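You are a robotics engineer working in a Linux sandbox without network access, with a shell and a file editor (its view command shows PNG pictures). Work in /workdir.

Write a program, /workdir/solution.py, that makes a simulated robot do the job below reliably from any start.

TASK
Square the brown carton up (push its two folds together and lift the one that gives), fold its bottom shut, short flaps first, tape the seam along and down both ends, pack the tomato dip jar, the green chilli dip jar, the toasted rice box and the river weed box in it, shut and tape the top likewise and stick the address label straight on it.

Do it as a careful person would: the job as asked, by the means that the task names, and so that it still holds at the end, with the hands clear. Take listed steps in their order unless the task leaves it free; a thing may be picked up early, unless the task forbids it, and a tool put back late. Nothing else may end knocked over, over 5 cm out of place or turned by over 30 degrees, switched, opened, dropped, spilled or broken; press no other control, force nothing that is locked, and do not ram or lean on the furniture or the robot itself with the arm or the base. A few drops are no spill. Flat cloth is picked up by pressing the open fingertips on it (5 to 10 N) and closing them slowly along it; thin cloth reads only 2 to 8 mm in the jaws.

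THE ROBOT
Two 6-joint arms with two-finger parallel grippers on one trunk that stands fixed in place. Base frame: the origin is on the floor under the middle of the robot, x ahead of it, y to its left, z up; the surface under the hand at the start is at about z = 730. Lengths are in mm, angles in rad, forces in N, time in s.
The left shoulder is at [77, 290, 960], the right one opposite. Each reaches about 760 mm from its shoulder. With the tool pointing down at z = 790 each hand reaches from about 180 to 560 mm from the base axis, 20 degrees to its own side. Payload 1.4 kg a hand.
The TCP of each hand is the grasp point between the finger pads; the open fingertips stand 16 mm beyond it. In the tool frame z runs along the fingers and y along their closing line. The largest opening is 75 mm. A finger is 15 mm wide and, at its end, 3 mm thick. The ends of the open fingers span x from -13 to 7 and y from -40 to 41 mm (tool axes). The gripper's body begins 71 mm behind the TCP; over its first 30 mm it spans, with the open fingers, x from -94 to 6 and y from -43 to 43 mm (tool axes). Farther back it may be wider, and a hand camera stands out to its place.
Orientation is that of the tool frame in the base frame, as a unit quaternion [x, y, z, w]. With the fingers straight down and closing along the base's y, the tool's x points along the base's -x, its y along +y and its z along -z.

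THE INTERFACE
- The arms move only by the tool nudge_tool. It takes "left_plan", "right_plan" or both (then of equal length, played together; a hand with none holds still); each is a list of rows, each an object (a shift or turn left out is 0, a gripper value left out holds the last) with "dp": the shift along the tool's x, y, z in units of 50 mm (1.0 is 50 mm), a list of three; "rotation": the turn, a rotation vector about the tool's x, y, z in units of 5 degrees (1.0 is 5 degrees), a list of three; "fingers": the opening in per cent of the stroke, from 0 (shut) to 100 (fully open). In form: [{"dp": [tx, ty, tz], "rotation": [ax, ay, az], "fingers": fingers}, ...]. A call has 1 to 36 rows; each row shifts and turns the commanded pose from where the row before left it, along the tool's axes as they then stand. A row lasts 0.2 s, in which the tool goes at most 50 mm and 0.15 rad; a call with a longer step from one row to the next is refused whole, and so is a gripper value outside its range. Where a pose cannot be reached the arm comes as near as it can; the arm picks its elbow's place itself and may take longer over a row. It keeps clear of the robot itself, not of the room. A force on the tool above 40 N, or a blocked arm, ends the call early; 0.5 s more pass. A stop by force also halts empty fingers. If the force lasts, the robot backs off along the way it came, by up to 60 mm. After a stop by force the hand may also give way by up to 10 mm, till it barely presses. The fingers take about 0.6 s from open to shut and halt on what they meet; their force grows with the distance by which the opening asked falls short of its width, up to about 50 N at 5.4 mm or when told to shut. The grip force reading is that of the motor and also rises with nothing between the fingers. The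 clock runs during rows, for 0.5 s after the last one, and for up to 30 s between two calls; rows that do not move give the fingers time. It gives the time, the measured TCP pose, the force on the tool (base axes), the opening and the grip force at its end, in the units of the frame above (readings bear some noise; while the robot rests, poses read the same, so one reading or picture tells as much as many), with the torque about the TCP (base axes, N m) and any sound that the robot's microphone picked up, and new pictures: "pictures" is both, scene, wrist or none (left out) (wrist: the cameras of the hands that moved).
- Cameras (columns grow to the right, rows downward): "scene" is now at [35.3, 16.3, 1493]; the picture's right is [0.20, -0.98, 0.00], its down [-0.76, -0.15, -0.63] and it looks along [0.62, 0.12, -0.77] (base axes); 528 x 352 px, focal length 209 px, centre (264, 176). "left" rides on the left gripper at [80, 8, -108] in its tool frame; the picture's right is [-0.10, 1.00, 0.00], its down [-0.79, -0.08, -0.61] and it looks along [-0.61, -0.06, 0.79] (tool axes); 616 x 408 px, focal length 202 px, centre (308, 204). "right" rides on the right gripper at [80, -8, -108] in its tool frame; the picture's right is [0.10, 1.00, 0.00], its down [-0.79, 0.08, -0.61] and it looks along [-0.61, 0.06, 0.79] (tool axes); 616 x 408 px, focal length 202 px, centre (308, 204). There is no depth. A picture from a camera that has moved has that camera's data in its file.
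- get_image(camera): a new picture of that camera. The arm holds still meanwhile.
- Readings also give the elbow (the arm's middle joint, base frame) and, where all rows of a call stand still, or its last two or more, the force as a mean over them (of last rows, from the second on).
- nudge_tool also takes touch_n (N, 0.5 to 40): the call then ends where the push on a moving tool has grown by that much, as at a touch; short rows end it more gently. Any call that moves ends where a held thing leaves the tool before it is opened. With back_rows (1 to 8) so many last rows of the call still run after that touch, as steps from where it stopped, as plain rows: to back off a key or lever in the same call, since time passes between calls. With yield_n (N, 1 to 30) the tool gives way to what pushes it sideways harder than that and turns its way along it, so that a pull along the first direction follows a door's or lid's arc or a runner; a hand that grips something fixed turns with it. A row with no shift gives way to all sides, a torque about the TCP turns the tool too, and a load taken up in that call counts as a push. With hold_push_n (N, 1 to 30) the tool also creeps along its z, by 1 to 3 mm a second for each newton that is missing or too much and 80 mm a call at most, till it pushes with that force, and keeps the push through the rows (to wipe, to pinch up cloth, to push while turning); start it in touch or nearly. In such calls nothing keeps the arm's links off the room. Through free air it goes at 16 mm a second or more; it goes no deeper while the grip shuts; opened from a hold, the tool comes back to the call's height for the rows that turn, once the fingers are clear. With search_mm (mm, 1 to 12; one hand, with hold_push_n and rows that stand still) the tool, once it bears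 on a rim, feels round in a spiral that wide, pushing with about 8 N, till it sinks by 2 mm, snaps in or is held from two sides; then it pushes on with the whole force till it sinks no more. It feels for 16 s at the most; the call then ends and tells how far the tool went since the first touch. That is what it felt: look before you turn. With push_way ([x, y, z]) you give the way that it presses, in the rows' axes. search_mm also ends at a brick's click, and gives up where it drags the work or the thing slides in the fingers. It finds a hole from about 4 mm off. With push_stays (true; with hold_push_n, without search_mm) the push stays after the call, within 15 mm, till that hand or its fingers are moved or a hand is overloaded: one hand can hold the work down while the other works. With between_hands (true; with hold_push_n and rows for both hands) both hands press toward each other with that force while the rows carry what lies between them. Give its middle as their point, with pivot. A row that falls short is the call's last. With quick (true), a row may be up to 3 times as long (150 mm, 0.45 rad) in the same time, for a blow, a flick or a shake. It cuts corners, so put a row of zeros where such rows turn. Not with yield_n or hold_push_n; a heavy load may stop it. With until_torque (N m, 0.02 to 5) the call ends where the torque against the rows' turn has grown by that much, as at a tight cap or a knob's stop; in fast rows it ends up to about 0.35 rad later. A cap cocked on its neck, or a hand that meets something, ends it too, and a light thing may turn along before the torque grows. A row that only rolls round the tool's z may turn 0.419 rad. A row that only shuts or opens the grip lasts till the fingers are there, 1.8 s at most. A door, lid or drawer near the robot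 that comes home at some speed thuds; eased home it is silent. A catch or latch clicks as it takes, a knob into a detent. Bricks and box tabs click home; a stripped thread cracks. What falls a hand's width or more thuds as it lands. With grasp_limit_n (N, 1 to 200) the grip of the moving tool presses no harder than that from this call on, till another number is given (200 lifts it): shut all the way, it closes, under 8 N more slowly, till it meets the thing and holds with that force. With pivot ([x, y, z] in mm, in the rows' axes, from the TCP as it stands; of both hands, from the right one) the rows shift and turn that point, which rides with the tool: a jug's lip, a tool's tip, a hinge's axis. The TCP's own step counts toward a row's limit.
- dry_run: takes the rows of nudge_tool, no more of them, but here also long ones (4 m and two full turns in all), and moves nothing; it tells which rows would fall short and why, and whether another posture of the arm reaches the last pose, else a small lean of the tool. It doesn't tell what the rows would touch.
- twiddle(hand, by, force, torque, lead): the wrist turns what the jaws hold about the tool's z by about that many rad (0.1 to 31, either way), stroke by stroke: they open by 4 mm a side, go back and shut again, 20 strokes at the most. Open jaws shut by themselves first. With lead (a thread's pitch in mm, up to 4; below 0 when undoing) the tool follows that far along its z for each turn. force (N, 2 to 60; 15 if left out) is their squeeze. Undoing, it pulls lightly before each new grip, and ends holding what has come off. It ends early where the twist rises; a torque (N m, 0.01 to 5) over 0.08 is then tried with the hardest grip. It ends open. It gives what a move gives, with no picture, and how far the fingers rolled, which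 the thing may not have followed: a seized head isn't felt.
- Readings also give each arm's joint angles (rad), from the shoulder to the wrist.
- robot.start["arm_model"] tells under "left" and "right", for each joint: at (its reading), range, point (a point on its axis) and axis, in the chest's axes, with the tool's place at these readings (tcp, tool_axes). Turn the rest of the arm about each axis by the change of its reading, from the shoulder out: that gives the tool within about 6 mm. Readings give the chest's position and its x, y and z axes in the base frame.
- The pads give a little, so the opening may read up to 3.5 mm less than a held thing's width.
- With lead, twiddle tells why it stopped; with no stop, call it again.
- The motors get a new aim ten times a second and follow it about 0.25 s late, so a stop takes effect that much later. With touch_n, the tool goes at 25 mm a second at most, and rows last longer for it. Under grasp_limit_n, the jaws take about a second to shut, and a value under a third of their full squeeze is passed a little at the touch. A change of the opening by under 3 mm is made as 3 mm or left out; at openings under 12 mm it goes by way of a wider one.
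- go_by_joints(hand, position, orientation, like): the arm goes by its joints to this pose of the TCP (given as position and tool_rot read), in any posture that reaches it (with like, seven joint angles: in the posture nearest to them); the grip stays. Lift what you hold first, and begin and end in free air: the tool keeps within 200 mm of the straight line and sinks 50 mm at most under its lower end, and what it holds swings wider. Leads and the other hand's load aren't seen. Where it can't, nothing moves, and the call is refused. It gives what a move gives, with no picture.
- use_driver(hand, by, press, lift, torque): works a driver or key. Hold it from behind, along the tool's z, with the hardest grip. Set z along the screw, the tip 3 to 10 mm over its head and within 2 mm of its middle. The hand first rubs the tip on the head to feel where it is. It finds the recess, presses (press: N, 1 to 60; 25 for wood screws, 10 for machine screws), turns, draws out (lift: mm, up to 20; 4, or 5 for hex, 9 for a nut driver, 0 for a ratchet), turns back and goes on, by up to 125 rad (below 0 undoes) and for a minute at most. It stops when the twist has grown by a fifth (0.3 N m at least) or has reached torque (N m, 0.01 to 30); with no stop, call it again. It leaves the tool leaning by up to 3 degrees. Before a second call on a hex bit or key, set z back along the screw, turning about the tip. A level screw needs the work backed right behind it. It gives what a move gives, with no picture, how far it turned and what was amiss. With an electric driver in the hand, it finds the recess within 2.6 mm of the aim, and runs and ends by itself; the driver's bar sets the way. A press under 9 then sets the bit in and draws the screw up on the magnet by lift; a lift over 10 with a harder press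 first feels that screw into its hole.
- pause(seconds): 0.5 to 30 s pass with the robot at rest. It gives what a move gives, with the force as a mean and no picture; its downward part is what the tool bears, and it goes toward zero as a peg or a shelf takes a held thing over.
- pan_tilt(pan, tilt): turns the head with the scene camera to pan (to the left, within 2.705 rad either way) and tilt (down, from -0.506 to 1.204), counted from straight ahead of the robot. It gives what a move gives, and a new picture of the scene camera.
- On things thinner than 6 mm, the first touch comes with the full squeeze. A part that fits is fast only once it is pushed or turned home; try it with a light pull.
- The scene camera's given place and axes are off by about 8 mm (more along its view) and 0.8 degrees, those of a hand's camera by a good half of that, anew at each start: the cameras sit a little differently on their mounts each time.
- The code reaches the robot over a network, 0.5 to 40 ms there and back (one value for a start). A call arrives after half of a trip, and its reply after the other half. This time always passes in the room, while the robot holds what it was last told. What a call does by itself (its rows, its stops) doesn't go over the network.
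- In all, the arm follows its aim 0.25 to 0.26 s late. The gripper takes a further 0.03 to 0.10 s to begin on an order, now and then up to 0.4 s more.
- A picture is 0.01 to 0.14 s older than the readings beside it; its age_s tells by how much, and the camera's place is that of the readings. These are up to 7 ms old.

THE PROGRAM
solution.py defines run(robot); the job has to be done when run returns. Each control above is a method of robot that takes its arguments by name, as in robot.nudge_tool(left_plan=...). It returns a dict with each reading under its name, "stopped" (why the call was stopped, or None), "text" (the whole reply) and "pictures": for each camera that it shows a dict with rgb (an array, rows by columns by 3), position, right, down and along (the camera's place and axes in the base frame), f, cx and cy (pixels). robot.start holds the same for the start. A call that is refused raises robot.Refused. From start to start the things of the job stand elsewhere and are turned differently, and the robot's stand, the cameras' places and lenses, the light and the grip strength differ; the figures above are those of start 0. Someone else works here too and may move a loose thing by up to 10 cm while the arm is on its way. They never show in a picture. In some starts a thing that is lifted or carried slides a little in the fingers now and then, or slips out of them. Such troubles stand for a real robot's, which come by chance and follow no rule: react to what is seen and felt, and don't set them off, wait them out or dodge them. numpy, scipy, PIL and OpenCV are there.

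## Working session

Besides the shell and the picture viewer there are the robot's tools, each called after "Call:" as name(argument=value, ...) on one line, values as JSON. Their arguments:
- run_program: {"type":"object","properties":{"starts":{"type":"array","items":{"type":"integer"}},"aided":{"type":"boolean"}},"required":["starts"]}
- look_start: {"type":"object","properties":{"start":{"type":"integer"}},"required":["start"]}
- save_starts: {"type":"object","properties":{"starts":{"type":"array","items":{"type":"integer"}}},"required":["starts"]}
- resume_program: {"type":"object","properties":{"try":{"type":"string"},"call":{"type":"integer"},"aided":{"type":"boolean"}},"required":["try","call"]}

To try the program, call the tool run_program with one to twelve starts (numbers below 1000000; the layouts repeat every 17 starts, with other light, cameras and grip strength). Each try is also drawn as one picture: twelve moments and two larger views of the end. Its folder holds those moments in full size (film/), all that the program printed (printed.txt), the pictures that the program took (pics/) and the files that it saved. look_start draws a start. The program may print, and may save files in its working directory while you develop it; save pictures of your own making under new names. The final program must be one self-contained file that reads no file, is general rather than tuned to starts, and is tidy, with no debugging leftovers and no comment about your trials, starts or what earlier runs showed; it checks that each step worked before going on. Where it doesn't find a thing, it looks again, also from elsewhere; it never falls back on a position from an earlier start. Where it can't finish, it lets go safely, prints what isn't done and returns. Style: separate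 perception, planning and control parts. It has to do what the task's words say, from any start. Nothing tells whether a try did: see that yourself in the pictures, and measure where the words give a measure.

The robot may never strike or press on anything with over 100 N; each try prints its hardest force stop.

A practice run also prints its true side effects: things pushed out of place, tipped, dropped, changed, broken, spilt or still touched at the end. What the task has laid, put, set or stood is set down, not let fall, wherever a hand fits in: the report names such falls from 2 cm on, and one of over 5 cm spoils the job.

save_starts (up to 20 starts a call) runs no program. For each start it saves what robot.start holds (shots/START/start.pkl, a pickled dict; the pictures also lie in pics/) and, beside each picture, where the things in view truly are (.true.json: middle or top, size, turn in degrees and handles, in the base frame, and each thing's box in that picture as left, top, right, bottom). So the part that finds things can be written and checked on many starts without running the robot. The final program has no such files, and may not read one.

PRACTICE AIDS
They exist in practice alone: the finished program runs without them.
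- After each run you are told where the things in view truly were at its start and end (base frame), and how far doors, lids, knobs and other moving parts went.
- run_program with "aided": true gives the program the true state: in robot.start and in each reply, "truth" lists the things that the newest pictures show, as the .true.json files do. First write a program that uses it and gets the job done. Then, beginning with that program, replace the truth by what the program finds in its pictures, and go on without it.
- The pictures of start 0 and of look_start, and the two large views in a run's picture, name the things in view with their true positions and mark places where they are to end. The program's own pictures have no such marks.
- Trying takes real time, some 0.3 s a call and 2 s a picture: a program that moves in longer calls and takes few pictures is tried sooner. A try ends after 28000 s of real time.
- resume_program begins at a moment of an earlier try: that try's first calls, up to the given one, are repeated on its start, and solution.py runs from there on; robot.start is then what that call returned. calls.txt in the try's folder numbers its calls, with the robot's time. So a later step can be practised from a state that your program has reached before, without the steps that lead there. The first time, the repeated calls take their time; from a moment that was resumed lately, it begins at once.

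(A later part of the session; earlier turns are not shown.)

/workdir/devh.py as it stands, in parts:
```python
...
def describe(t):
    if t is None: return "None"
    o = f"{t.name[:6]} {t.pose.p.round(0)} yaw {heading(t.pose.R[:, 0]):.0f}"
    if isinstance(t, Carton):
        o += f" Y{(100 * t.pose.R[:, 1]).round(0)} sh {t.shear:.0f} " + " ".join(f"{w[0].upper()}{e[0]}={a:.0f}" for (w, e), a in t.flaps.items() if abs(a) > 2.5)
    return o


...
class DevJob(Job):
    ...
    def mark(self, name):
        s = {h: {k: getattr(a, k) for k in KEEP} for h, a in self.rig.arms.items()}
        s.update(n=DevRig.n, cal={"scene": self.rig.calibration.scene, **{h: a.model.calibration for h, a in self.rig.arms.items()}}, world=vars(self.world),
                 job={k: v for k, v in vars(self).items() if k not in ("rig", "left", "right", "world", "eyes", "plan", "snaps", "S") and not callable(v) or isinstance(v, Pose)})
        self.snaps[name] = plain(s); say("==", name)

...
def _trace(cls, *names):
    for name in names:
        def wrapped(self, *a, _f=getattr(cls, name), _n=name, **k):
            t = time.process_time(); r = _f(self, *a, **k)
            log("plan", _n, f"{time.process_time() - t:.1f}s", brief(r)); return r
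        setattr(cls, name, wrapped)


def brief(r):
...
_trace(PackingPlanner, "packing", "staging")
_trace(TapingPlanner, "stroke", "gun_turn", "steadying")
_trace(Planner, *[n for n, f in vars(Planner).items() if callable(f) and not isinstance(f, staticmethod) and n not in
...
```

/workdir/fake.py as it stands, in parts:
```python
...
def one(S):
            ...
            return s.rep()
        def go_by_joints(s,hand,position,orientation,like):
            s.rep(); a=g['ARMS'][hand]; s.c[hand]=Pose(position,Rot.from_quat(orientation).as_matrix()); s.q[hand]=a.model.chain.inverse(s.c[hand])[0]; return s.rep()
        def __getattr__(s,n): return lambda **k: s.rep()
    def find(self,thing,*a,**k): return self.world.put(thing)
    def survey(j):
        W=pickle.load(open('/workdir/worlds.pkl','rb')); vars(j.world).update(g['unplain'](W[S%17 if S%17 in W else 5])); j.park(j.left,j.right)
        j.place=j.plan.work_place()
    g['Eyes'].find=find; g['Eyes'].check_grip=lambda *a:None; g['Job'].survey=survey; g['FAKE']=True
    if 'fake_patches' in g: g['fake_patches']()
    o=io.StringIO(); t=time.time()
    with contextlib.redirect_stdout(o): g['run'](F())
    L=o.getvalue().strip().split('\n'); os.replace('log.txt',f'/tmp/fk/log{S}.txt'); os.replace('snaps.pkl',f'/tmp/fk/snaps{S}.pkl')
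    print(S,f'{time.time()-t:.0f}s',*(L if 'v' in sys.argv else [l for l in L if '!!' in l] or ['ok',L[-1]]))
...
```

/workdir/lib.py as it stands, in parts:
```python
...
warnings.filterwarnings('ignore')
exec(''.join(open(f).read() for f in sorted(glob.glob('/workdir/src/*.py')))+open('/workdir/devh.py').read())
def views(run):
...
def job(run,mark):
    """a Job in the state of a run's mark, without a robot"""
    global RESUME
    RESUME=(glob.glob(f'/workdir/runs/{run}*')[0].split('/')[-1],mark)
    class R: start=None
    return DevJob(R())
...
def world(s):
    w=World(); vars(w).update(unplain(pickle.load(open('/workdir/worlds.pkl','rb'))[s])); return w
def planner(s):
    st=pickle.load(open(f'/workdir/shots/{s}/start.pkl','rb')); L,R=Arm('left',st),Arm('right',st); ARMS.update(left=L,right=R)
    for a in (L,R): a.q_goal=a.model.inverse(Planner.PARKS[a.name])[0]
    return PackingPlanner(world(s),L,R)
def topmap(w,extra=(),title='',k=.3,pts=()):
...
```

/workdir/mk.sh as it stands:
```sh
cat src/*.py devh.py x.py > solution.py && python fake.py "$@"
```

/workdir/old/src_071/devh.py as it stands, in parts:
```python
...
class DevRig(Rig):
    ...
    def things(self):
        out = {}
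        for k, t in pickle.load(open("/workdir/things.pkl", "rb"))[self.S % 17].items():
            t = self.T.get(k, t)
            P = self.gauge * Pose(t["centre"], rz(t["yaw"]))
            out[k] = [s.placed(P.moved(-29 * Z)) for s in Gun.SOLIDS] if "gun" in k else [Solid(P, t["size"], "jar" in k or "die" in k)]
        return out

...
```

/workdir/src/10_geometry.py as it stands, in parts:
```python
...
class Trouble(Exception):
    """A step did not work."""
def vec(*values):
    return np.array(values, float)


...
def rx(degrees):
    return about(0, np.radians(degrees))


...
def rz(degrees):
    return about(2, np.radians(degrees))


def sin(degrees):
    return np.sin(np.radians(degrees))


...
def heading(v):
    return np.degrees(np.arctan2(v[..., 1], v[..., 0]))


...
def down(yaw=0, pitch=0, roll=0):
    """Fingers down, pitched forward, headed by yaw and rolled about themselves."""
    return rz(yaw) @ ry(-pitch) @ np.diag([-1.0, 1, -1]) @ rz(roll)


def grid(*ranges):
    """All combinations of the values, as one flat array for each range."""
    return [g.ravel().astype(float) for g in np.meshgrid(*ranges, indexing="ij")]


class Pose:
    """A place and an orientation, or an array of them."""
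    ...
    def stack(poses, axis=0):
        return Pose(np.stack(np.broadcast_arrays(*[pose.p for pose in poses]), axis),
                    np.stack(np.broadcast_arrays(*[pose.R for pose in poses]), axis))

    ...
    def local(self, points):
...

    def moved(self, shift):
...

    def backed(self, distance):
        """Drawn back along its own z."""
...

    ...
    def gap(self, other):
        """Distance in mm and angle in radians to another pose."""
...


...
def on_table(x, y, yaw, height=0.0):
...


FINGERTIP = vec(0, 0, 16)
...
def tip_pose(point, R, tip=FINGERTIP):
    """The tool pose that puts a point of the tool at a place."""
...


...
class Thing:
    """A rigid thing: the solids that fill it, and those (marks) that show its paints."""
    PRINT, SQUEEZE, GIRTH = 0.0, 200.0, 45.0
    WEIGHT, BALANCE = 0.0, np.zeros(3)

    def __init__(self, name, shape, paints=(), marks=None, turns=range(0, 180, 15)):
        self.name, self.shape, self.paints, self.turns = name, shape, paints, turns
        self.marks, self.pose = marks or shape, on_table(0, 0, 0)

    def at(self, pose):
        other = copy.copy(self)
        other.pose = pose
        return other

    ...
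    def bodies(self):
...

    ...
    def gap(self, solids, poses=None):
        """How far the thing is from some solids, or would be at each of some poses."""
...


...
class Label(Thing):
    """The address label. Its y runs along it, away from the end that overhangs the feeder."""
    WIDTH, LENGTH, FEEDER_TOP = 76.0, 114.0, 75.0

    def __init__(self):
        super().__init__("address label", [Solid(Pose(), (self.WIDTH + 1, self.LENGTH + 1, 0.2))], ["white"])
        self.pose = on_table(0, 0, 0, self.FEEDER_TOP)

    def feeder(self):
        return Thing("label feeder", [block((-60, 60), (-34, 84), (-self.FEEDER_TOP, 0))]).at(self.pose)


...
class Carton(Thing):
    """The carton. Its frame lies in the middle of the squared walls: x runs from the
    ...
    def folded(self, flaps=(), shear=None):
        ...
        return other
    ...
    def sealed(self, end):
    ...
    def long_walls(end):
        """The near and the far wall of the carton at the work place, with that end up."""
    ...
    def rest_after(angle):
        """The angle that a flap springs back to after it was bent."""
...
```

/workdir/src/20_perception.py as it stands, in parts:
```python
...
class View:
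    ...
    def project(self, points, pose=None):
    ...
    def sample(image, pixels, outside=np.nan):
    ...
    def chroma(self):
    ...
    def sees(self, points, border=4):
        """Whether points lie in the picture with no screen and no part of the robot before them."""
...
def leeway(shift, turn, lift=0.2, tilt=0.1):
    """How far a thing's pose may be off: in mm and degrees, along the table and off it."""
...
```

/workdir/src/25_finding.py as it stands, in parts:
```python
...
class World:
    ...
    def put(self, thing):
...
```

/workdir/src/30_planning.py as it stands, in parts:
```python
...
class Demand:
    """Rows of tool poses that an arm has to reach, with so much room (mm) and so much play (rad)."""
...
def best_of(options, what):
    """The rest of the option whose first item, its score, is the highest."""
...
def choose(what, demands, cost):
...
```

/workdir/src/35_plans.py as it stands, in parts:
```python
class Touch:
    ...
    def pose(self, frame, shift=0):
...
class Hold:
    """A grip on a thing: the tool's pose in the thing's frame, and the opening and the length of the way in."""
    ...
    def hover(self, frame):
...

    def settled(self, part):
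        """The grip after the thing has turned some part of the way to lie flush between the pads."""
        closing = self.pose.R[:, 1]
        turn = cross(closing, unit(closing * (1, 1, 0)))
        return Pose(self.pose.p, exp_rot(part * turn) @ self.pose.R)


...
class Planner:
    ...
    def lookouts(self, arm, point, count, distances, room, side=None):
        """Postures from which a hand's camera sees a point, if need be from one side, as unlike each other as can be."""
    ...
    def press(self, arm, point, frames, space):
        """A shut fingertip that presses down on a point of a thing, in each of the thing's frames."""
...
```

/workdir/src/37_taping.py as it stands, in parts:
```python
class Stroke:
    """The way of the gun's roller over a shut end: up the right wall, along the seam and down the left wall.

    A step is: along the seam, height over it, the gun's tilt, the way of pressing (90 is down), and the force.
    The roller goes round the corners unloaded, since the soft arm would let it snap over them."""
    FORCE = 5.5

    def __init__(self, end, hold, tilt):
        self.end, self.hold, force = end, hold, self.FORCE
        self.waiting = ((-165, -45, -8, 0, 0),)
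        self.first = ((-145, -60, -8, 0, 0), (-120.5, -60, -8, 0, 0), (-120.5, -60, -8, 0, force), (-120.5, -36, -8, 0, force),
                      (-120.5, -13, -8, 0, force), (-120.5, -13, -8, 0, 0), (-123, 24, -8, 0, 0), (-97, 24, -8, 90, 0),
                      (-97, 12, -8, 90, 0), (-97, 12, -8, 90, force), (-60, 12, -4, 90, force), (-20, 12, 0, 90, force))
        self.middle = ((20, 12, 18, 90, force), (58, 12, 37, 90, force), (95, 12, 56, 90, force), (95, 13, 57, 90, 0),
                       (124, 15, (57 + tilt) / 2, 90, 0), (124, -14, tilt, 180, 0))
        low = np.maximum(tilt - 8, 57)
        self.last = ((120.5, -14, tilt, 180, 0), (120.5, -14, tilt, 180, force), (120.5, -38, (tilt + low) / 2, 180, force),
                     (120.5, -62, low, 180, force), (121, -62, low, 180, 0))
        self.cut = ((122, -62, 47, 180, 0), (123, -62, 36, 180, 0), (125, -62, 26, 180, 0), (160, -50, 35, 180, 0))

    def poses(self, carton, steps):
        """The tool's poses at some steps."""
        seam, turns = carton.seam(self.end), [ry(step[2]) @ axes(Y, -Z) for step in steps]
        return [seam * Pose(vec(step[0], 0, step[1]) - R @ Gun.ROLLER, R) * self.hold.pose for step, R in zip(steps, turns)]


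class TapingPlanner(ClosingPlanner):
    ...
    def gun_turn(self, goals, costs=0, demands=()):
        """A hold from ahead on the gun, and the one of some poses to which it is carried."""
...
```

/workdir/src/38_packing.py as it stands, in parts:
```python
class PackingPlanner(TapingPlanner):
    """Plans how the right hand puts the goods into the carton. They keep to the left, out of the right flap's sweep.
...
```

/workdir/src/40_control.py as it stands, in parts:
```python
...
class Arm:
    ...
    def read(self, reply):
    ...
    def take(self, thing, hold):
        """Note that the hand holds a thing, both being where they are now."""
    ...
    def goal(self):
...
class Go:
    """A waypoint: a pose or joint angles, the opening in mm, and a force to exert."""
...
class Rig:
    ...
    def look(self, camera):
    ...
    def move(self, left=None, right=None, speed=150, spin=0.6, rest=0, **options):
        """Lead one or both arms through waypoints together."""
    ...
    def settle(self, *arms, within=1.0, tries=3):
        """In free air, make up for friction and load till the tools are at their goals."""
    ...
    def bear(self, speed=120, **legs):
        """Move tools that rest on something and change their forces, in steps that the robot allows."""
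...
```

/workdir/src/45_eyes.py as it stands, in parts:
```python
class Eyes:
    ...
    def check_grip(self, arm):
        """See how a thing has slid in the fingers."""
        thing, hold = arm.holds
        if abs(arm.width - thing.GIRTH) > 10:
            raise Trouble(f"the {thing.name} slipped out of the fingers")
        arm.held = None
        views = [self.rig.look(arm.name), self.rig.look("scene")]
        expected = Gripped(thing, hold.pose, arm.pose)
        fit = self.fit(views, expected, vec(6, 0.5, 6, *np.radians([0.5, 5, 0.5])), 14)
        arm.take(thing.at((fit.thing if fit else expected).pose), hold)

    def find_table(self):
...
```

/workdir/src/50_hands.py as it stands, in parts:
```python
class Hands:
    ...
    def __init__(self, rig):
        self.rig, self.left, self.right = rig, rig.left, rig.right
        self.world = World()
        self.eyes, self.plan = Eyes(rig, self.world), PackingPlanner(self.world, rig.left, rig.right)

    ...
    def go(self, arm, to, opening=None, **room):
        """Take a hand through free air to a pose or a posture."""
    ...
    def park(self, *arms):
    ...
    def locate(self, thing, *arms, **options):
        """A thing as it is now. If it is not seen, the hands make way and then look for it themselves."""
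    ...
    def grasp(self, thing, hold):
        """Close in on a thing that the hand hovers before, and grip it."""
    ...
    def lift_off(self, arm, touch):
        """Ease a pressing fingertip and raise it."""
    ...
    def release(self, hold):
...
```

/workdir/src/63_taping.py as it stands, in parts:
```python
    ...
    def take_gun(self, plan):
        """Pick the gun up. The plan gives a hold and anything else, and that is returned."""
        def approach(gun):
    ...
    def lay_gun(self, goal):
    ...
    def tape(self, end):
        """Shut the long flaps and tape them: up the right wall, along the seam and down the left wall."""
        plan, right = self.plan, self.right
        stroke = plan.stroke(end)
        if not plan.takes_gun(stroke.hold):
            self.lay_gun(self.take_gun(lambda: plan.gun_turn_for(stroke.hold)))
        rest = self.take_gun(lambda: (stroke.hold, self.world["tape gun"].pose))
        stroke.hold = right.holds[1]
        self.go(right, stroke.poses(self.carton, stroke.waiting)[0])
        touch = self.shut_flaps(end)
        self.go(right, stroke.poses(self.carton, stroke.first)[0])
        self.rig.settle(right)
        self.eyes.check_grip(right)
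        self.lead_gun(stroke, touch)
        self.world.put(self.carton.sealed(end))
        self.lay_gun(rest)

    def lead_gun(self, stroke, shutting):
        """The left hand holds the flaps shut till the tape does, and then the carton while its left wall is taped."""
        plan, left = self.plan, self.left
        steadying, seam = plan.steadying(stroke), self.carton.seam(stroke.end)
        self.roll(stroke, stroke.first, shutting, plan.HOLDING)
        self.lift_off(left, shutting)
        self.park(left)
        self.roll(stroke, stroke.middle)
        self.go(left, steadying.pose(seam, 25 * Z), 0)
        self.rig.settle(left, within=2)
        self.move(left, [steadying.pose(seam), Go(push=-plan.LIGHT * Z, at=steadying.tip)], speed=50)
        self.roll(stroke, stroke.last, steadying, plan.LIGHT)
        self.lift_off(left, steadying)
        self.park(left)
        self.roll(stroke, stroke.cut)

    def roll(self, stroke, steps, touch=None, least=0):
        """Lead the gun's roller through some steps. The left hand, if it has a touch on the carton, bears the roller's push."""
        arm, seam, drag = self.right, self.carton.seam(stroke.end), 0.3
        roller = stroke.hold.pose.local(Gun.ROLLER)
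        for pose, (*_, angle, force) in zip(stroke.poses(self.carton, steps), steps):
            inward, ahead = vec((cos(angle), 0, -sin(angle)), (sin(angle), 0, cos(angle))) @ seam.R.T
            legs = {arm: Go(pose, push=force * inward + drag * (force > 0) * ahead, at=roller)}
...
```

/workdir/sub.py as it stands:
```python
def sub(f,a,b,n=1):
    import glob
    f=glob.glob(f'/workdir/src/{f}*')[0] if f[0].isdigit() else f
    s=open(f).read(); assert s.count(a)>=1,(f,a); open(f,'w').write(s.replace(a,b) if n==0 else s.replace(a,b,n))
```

```bash
cd /workdir && python - <<'E'
from sub import sub
# --- stroke
s=open('src/37_taping.py').read()
a=s.index('    FORCE = 5.5'); b=s.index('    def poses(self, carton, steps)')
s=s[:a]+'''    FORCE, WEIGHT = 5.5, 7.5

    def __init__(self, end, hold, tilt):
        self.end, self.hold, force, weight = end, hold, self.FORCE, self.WEIGHT
        self.waiting = ((-165, -45, -8, 0, 0),)
        self.first = ((-145, -60, -8, 0, 0), (-120.5, -60, -8, 0, 0), (-120.5, -60, -8, 0, force), (-120.5, -36, -8, 0, force),
                      (-120.5, -13, -8, 0, force), (-120.5, -13, -8, 0, 0), (-123, 24, -8, 0, 0), (-95, 24, -8, 90, 0),
                      (-95, 13, -8, 90, 0), (-95, 13, -8, 90, weight), (-60, 13, -4, 90, weight), (-20, 13, 0, 90, weight))
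        self.middle = ((20, 13, 18, 90, weight), (58, 13, 37, 90, weight), (80, 13, 48, 90, weight), (96, 13, 56, 90, weight),
                       (96, 14, 57, 90, 0), (124, 16, (57 + tilt) / 2, 90, 0), (124, -14, tilt, 180, 0))
        low = np.maximum(tilt - 8, 57)
        self.last = ((120.5, -14, tilt, 180, 0), (120.5, -14, tilt, 180, force), (120.5, -38, (tilt + low) / 2, 180, force),
                     (120.5, -62, low, 180, force), (121, -62, low, 180, 0))
        self.cut = ((121, -59, 47, 180, 0), (120, -56, 36, 180, 0), (119, -55, 26, 180, 0), (160, -50, 35, 180, 0))

'''+s[b:]
open('src/37_taping.py','w').write(s)
sub('10','''    WIDTH, LENGTH, FEEDER_TOP = 76.0, 114.0, 75.0
''','''    WIDTH, LENGTH, FEEDER_TOP = 76.0, 114.0, 75.0
    GIRTH, GRIPPED, DROOP = 0.0, vec(0, -41, 0), 15.0
    SLIP = vec(6, 2, 6, *np.radians([6, 5, 2]))
''')
sub('10','''    WEIGHT, BALANCE = 0.0, np.zeros(3)
''','''    WEIGHT, BALANCE = 0.0, np.zeros(3)
    SLIP = vec(6, 0.5, 6, *np.radians([0.5, 5, 0.5]))
''')
sub('10','''    def feeder(self):
''','''    def drooping(self, tool):
        """The label as it hangs from the fingers of a tool that has pulled it off the feeder."""
        tilt = np.degrees(np.arcsin(-tool.R[2, 2])) + self.DROOP
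        return self.at(Pose(tool(FINGERTIP), rz(heading(self.pose.R[:, 0])) @ rx(-tilt)) * Pose(-self.GRIPPED))

    def feeder(self):
''')
sub('45','''        """See how a thing has slid in the fingers."""''','''        """See how a thing has slid in the fingers. Tells whether it was seen there."""''')
sub('45','''        fit = self.fit(views, expected, vec(6, 0.5, 6, *np.radians([0.5, 5, 0.5])), 14)
        arm.take(thing.at((fit.thing if fit else expected).pose), hold)
''','''        fit = self.fit(views, expected, thing.SLIP, 14)
        arm.take(thing.at((fit.thing if fit else expected).pose), hold)
        return fit is not None

    def taped_share(self, camera, end, side):
        """The part of an end's seam (side 0), or of its tail on the right (-1) or the left (1) wall, that shows tape.

        Tape is less blue than the card beside it, in any light."""
        view = self.rig.look(camera)
        fit = self.fit([view], self.world["carton"], leeway(4, 2), 10)
        seam = (fit.thing if fit else self.world["carton"]).seam(end)
        x, y, z = grid([side * Carton.HALF[0]], (-12, 12), range(-12, -37, -8)) if side else grid(range(-90, 91, 10), (-12, 12), [0])
        track, beside = seam(np.column_stack([x, y, z])), seam(np.column_stack([x, 4 * y, z]))
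        seen, warmth = view.sees(track) & view.sees(beside), -np.diff(view.chroma())[..., 0]
        if seen.mean() < 0.5:
            raise Trouble("the tape could not be seen")
        track, beside = (view.sample(warmth, view.project(points[seen])[0]) for points in (track, beside))
        return np.mean(track - np.median(beside) > 0.17)
''')
sub('63','''        self.world.put(self.carton.sealed(end))
        self.lay_gun(rest)
''','''        self.lay_gun(rest)
        self.check_tape(end)

    def check_tape(self, end):
        """Look at the seam and at both tails. If the seam is bare, the long flaps have risen again."""
        shut = self.carton
        self.park(self.right)
        self.world.put(shut.sealed(end))
        seam, shares = shut.seam(end), [self.eyes.taped_share("scene", end, 0)]
        if shares[0] < 0.3:
            self.world.put(shut.folded({(wall, end): Carton.rest_after(90) for wall in Carton.long_walls(end)}))
        for arm, side in ((self.right, -1), (self.left, 1)) * (shares[0] > 0.92):
            self.go(arm, self.plan.lookouts(arm, seam((108 * side, 0, -30)), 1, (150, 240), 30, 1.2 * side * seam.R[:, 0])[0])
            shares.append(self.eyes.taped_share(arm.name, end, side))
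            self.park(arm)
        if len(shares) < 3 or min(shares) < 0.7:
            raise Trouble(f"the tape on the {end} has a gap")

    def return_gun(self):
        self.lay_gun(self.take_gun(lambda: self.plan.gun_turn(Pose.stack([self.gun_home]))))
        length, angle = self.world["tape gun"].pose.gap(self.gun_home)
        if length > 25 or angle > 0.25:
            raise Trouble("the tape gun is not in its place")
''')
open('src/39_label.py','w').write('''

class LabellingPlanner(PackingPlanner):
    """Plans how the left hand lays the label on the far long flap, and how the right one presses it on."""
    DABS = ((0, 42), (-24, 42), (24, 42), (0, -14), (0, -42), (-24, -42), (24, -42))

    def label_place(self):
        """The label's pose on the carton, with its gripped end to the left."""
        return self.world["carton"].seam("top") * Pose((0, -28, 0), rz(90))

    @staticmethod
    def laying(place, grip, slope, height=0):
        """The tool's pose that brings a level label's gripped end over its place, tilted by a further slope."""
        return place * Pose(Label.GRIPPED + height * Z, rx(-slope)) * Pose(-Label.GRIPPED) * grip

    def label_grip(self):
        """The left hand's hold on the label's free end, and the slope with which it lays the label."""
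        label, carton = self.world["address label"], self.world["carton"]
        pitch, roll, slope = grid((65, 70, 75, 80), (-90, 90), (0, 5, 10, 15))
        grips = tip_pose(Label.GRIPPED, down(90, pitch, roll))
        taking, laying = label.pose * grips, self.laying(self.label_place(), grips, slope, 9)
        demands = [Demand(self.space(self.left, 30, touch=[label.feeder()], skip=[label.name], other=None),
                          [taking.backed(50).moved(60 * Z), taking.backed(50), taking], 8, 0.2),
                   Demand(self.space(self.left, 12, touch=[carton], other=None), [laying.moved(90 * Z), laying, laying.backed(50)], 5, 0.2)]
        row = choose("take the label", demands, (80 - pitch) / 100 + np.abs(90 - pitch + slope - 22) / 60)
        return Hold(self.left, grips[row], 30, 50), slope[row]

    def dab(self, place, points):
        """A right fingertip that presses on some points of the label, given as frames."""
        space = self.space(self.right, 0, touch=[self.world["carton"]], skip=["address label"])
        frames = [place * Pose((*point, 0)) for point in points]
        return best_of([option[::-1] for option in self.press(self.right, np.zeros(3), frames, space)], "press the label on")[0], frames
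''')
open('src/65_label.py','w').write('''
    # ---------------------------------------------------------------- the label

    def stick_label(self):
        """Lay the label on the carton, pin it there while the fingers leave it, and press all of it on."""
        arm, slope = self.left, self.take_label()
        place = self.plan.label_place()
        self.go(arm, self.plan.laying(place, arm.holds[1].level(), slope, 90))
        self.rig.settle(arm)
        if not self.eyes.check_grip(arm) and self.eyes.find(self.label_home):
            self.release(arm.holds[1])
            raise Trouble("the label stayed on its feeder")
        self.locate(self.carton, arm)
        place, (label, hold) = self.plan.label_place(), arm.holds
        for height in (70, 35, 9):
            self.move(arm, self.plan.laying(place, hold.level(), slope, height), speed=50)
            self.rig.settle(arm, within=1.5, tries=1)
        arm.held = None
        touch, (pin,) = self.plan.dab(place, [(0, 15)])
        self.press_on(touch, pin)
        self.rig.grip(arm, 12)
        arm.holds = None
        self.move(arm, [arm.goal.moved(-50 * place.R[:, 1]), arm.goal.moved(50 * Z - 70 * place.R[:, 1])], speed=35)
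        self.world.put(label.at(place))
        self.lift_off(self.right, touch)
        self.park(arm)

    def take_label(self):
        def plan(label):
            hold, _ = chosen = self.plan.label_grip()
            return chosen, lambda label: {arm: Go(hold.hover(label.pose).moved(60 * Z), hold.opening)}

        arm = self.left
        label, (hold, slope) = self.approach("address label", plan)
        grip, back = label.pose * hold.pose, -label.pose.R[:, 1]
        self.label_home = label
        self.world.put(label.feeder())
        self.move(arm, hold.hover(label.pose), speed=80)
        self.rig.settle(arm)
        self.grasp(label, hold)
        self.move(arm, [grip.moved(25 * back + 10 * Z), grip.moved(60 * back + 60 * Z)], speed=50)
        arm.take(label.drooping(arm.pose), hold)
        del self.world.things[label.name]
        return slope

    def press_on(self, touch, frame):
        arm = self.right
        self.go(arm, touch.pose(frame, 25 * Z), 0)
        self.rig.settle(arm, within=2, tries=1)
        self.move(arm, touch.pose(frame), speed=60)
        self.bear({arm: Go(push=-6 * Z, at=touch.tip)})

    def smooth_label(self):
        """Press the label on all over, and see that it lies straight and within the carton's top."""
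        touch, frames = self.plan.dab(self.world["address label"].pose, self.plan.DABS)
        for frame in frames:
            self.press_on(touch, frame)
            self.lift_off(self.right, touch)
        self.park(self.right)
        seam = self.locate(self.carton).seam("top")
        fit = self.eyes.fit([self.rig.look("scene")], self.world["address label"])
        if not fit:
            raise Trouble("the label was not seen on the carton")
        corners = seam.local(fit.thing.bodies()[0])
        if abs(fit.thing.pose.R[:, 0] @ seam.R[:, 0]) > sin(6) or (np.abs(corners[:, :2]) > Carton.HALF[::2] + 3).any():
            raise Trouble("the label does not lie straight on the carton")
''')
sub('35','''    def settled(self, part):''','''    def level(self):
        """The grip on a drooping label, as it would be if the label stood out level from the fingers."""
        return Pose(Label.GRIPPED, rx(-Label.DROOP)) * Pose(-Label.GRIPPED) * self.pose

    def settled(self, part):''')
sub('50','PackingPlanner(self.world','LabellingPlanner(self.world')
sub('lib.py','PackingPlanner(world','LabellingPlanner(world')
E
echo
```

```text
(no output)
```

```bash
cd /workdir && python - <<'E'
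from sub import sub
sub('35','''    def level(self):
        """The grip on a drooping label, as it would be if the label stood out level from the fingers."""
        return Pose(Label.GRIPPED, rx(-Label.DROOP)) * Pose(-Label.GRIPPED) * self.pose

''','')
sub('39','''        """The tool's pose that brings a level label's gripped end over its place, tilted by a further slope."""
        return place * Pose(Label.GRIPPED + height * Z, rx(-slope)) * Pose(-Label.GRIPPED) * grip
''','''        """The tool's pose, sloping down by an angle, that brings the label's gripped end over its place."""
        turn = rx(-slope - np.degrees(np.arcsin(grip.R[..., 2, 2])))
        return place * Pose(Label.GRIPPED + height * Z, turn) * Pose(-Label.GRIPPED) * grip
''')
sub('39','(0, 5, 10, 15))','(18, 22, 26, 30))')
sub('39','np.abs(90 - pitch + slope - 22) / 60','np.abs(slope - 22) / 60')
sub('65','''        arm, slope = self.left, self.take_label()
        place = self.plan.label_place()
        self.go(arm, self.plan.laying(place, arm.holds[1].level(), slope, 90))
        self.rig.settle(arm)
        if not self.eyes.check_grip(arm) and self.eyes.find(self.label_home):
            self.release(arm.holds[1])
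''','''        arm, (label, hold, slope) = self.left, self.take_label()
        self.go(arm, self.plan.laying(self.plan.label_place(), hold.pose, slope, 90))
        self.rig.settle(arm)
        if not self.eyes.check_grip(arm) and self.eyes.find(label):
            self.release(hold)
''')
sub('65','''        self.locate(self.carton, arm)
        place, (label, hold) = self.plan.label_place(), arm.holds
''','''        self.locate(self.carton, arm)
        place = self.plan.label_place()
''')
sub('65','hold.level(), slope, height','hold.pose, slope, height')
sub('65','''        self.label_home = label
''','')
sub('65','''        return slope
''','''        return label, hold, slope
''')
E
cat > x.py <<'E'
RESUME=('102_start*','folded2')
def main(j):
    j.gun_home=on_table(551,-442,-1)
    j.tape('top'); j.mark('taped2'); j.stick_label(); j.mark('stuck'); j.smooth_label(); j.mark('label'); j.return_gun(); j.park(j.left,j.right); j.rig.look('scene'); j.mark('end')
E
python - <<'E'
s=open('/workdir/fake.py').read()
s=s.replace("g['Eyes'].check_grip=lambda *a:None;","g['Eyes'].check_grip=lambda *a:True; g['Eyes'].taped_share=lambda *a:1; g['Eyes'].fit=lambda self,v,t,*a:type('F',(),dict(thing=t));")
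open('/workdir/fake.py','w').write(s)
s=open('/workdir/devh.py').read()
s=s.replace('''_trace(TapingPlanner,''','''_trace(LabellingPlanner, "label_grip", "dab")
_trace(Eyes, "taped_share", "check_grip")
_trace(TapingPlanner,''')
open('/workdir/devh.py','w').write(s)
E
./mk.sh; grep "plan\|==" /tmp/fk/log5.txt | cut -c1-170; python - <<'E'
from lib import *
print(brief(job('102_start5','folded2').gun_home), describe(job('071_start5','survey').world['tape gun']))
E
```

```text
5 3s ok calls 1026
[840] plan stroke 0.0s Stroke(Hold(right <[-62. -16.  27.] x[85. -0. 53.] z[ 53.  -0. -85.]> 55) 66.0)
[848] plan shutting 0.0s Touch([55.  0.  0.] z[ 45. -55. -71.] x[-45.  55. -71.])
[864] plan steadying 0.3s Touch([ 50. -10.   0.] z[-10. -93. -35.] x[-64.  33. -69.])
[941] == taped2
[941] plan label_grip 0.0s Hold(left <[ -0. -57.   3.] x[-100.    0.   -0.] z[  0.  98. -17.]> 30) 22.0
[952] plan dab 0.0s Touch([0. 0. 0.] z[   0.    0. -100.] x[-12.  99.   0.]) <[ 527. -159.  831.] x[-77. -63.   0.] z[  0.   0. 100.]>
[962] == stuck
[962] plan dab 0.1s Touch([0. 0. 0.] z[ 17.   4. -98.] x[ 40. -91.   3.]) <[ 544. -180.  831.] x[-77. -63.   0.] z[  0.   0. 100.]> <[ 562. -164.  831.] x[-77. -63.   0.]
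[1013] == label
[1013] plan gun_turn 0.0s Hold(right <[-48. -16.  27.] x[-87.   0. -50.] z[ 50.   0. -87.]> 55) <[ 551. -442.  730.] x[100.  -2.   0.] z[  0.   0. 100.]>
[1026] == end
<[ 558. -438.  730.] x[100.  -2.  -0.] z[  0.   0. 100.]> tape g [ 559. -439.  730.] yaw -1
```

```bash
cd /workdir && cat x.py && wc -l src/*.py
```

```text
RESUME=('102_start*','folded2')
def main(j):
    j.gun_home=on_table(551,-442,-1)
    j.tape('top'); j.mark('taped2'); j.stick_label(); j.mark('stuck'); j.smooth_label(); j.mark('label'); j.return_gun(); j.park(j.left,j.right); j.rig.look('scene'); j.mark('end')
   603 src/10_geometry.py
   323 src/20_perception.py
   135 src/25_finding.py
   206 src/30_planning.py
   382 src/35_plans.py
    92 src/36_closing.py
    99 src/37_taping.py
    55 src/38_packing.py
    33 src/39_label.py
   252 src/40_control.py
   115 src/45_eyes.py
   141 src/50_hands.py
   257 src/60_job.py
   118 src/62_closing.py
    85 src/63_taping.py
    42 src/64_packing.py
    64 src/65_label.py
  3002 total
```

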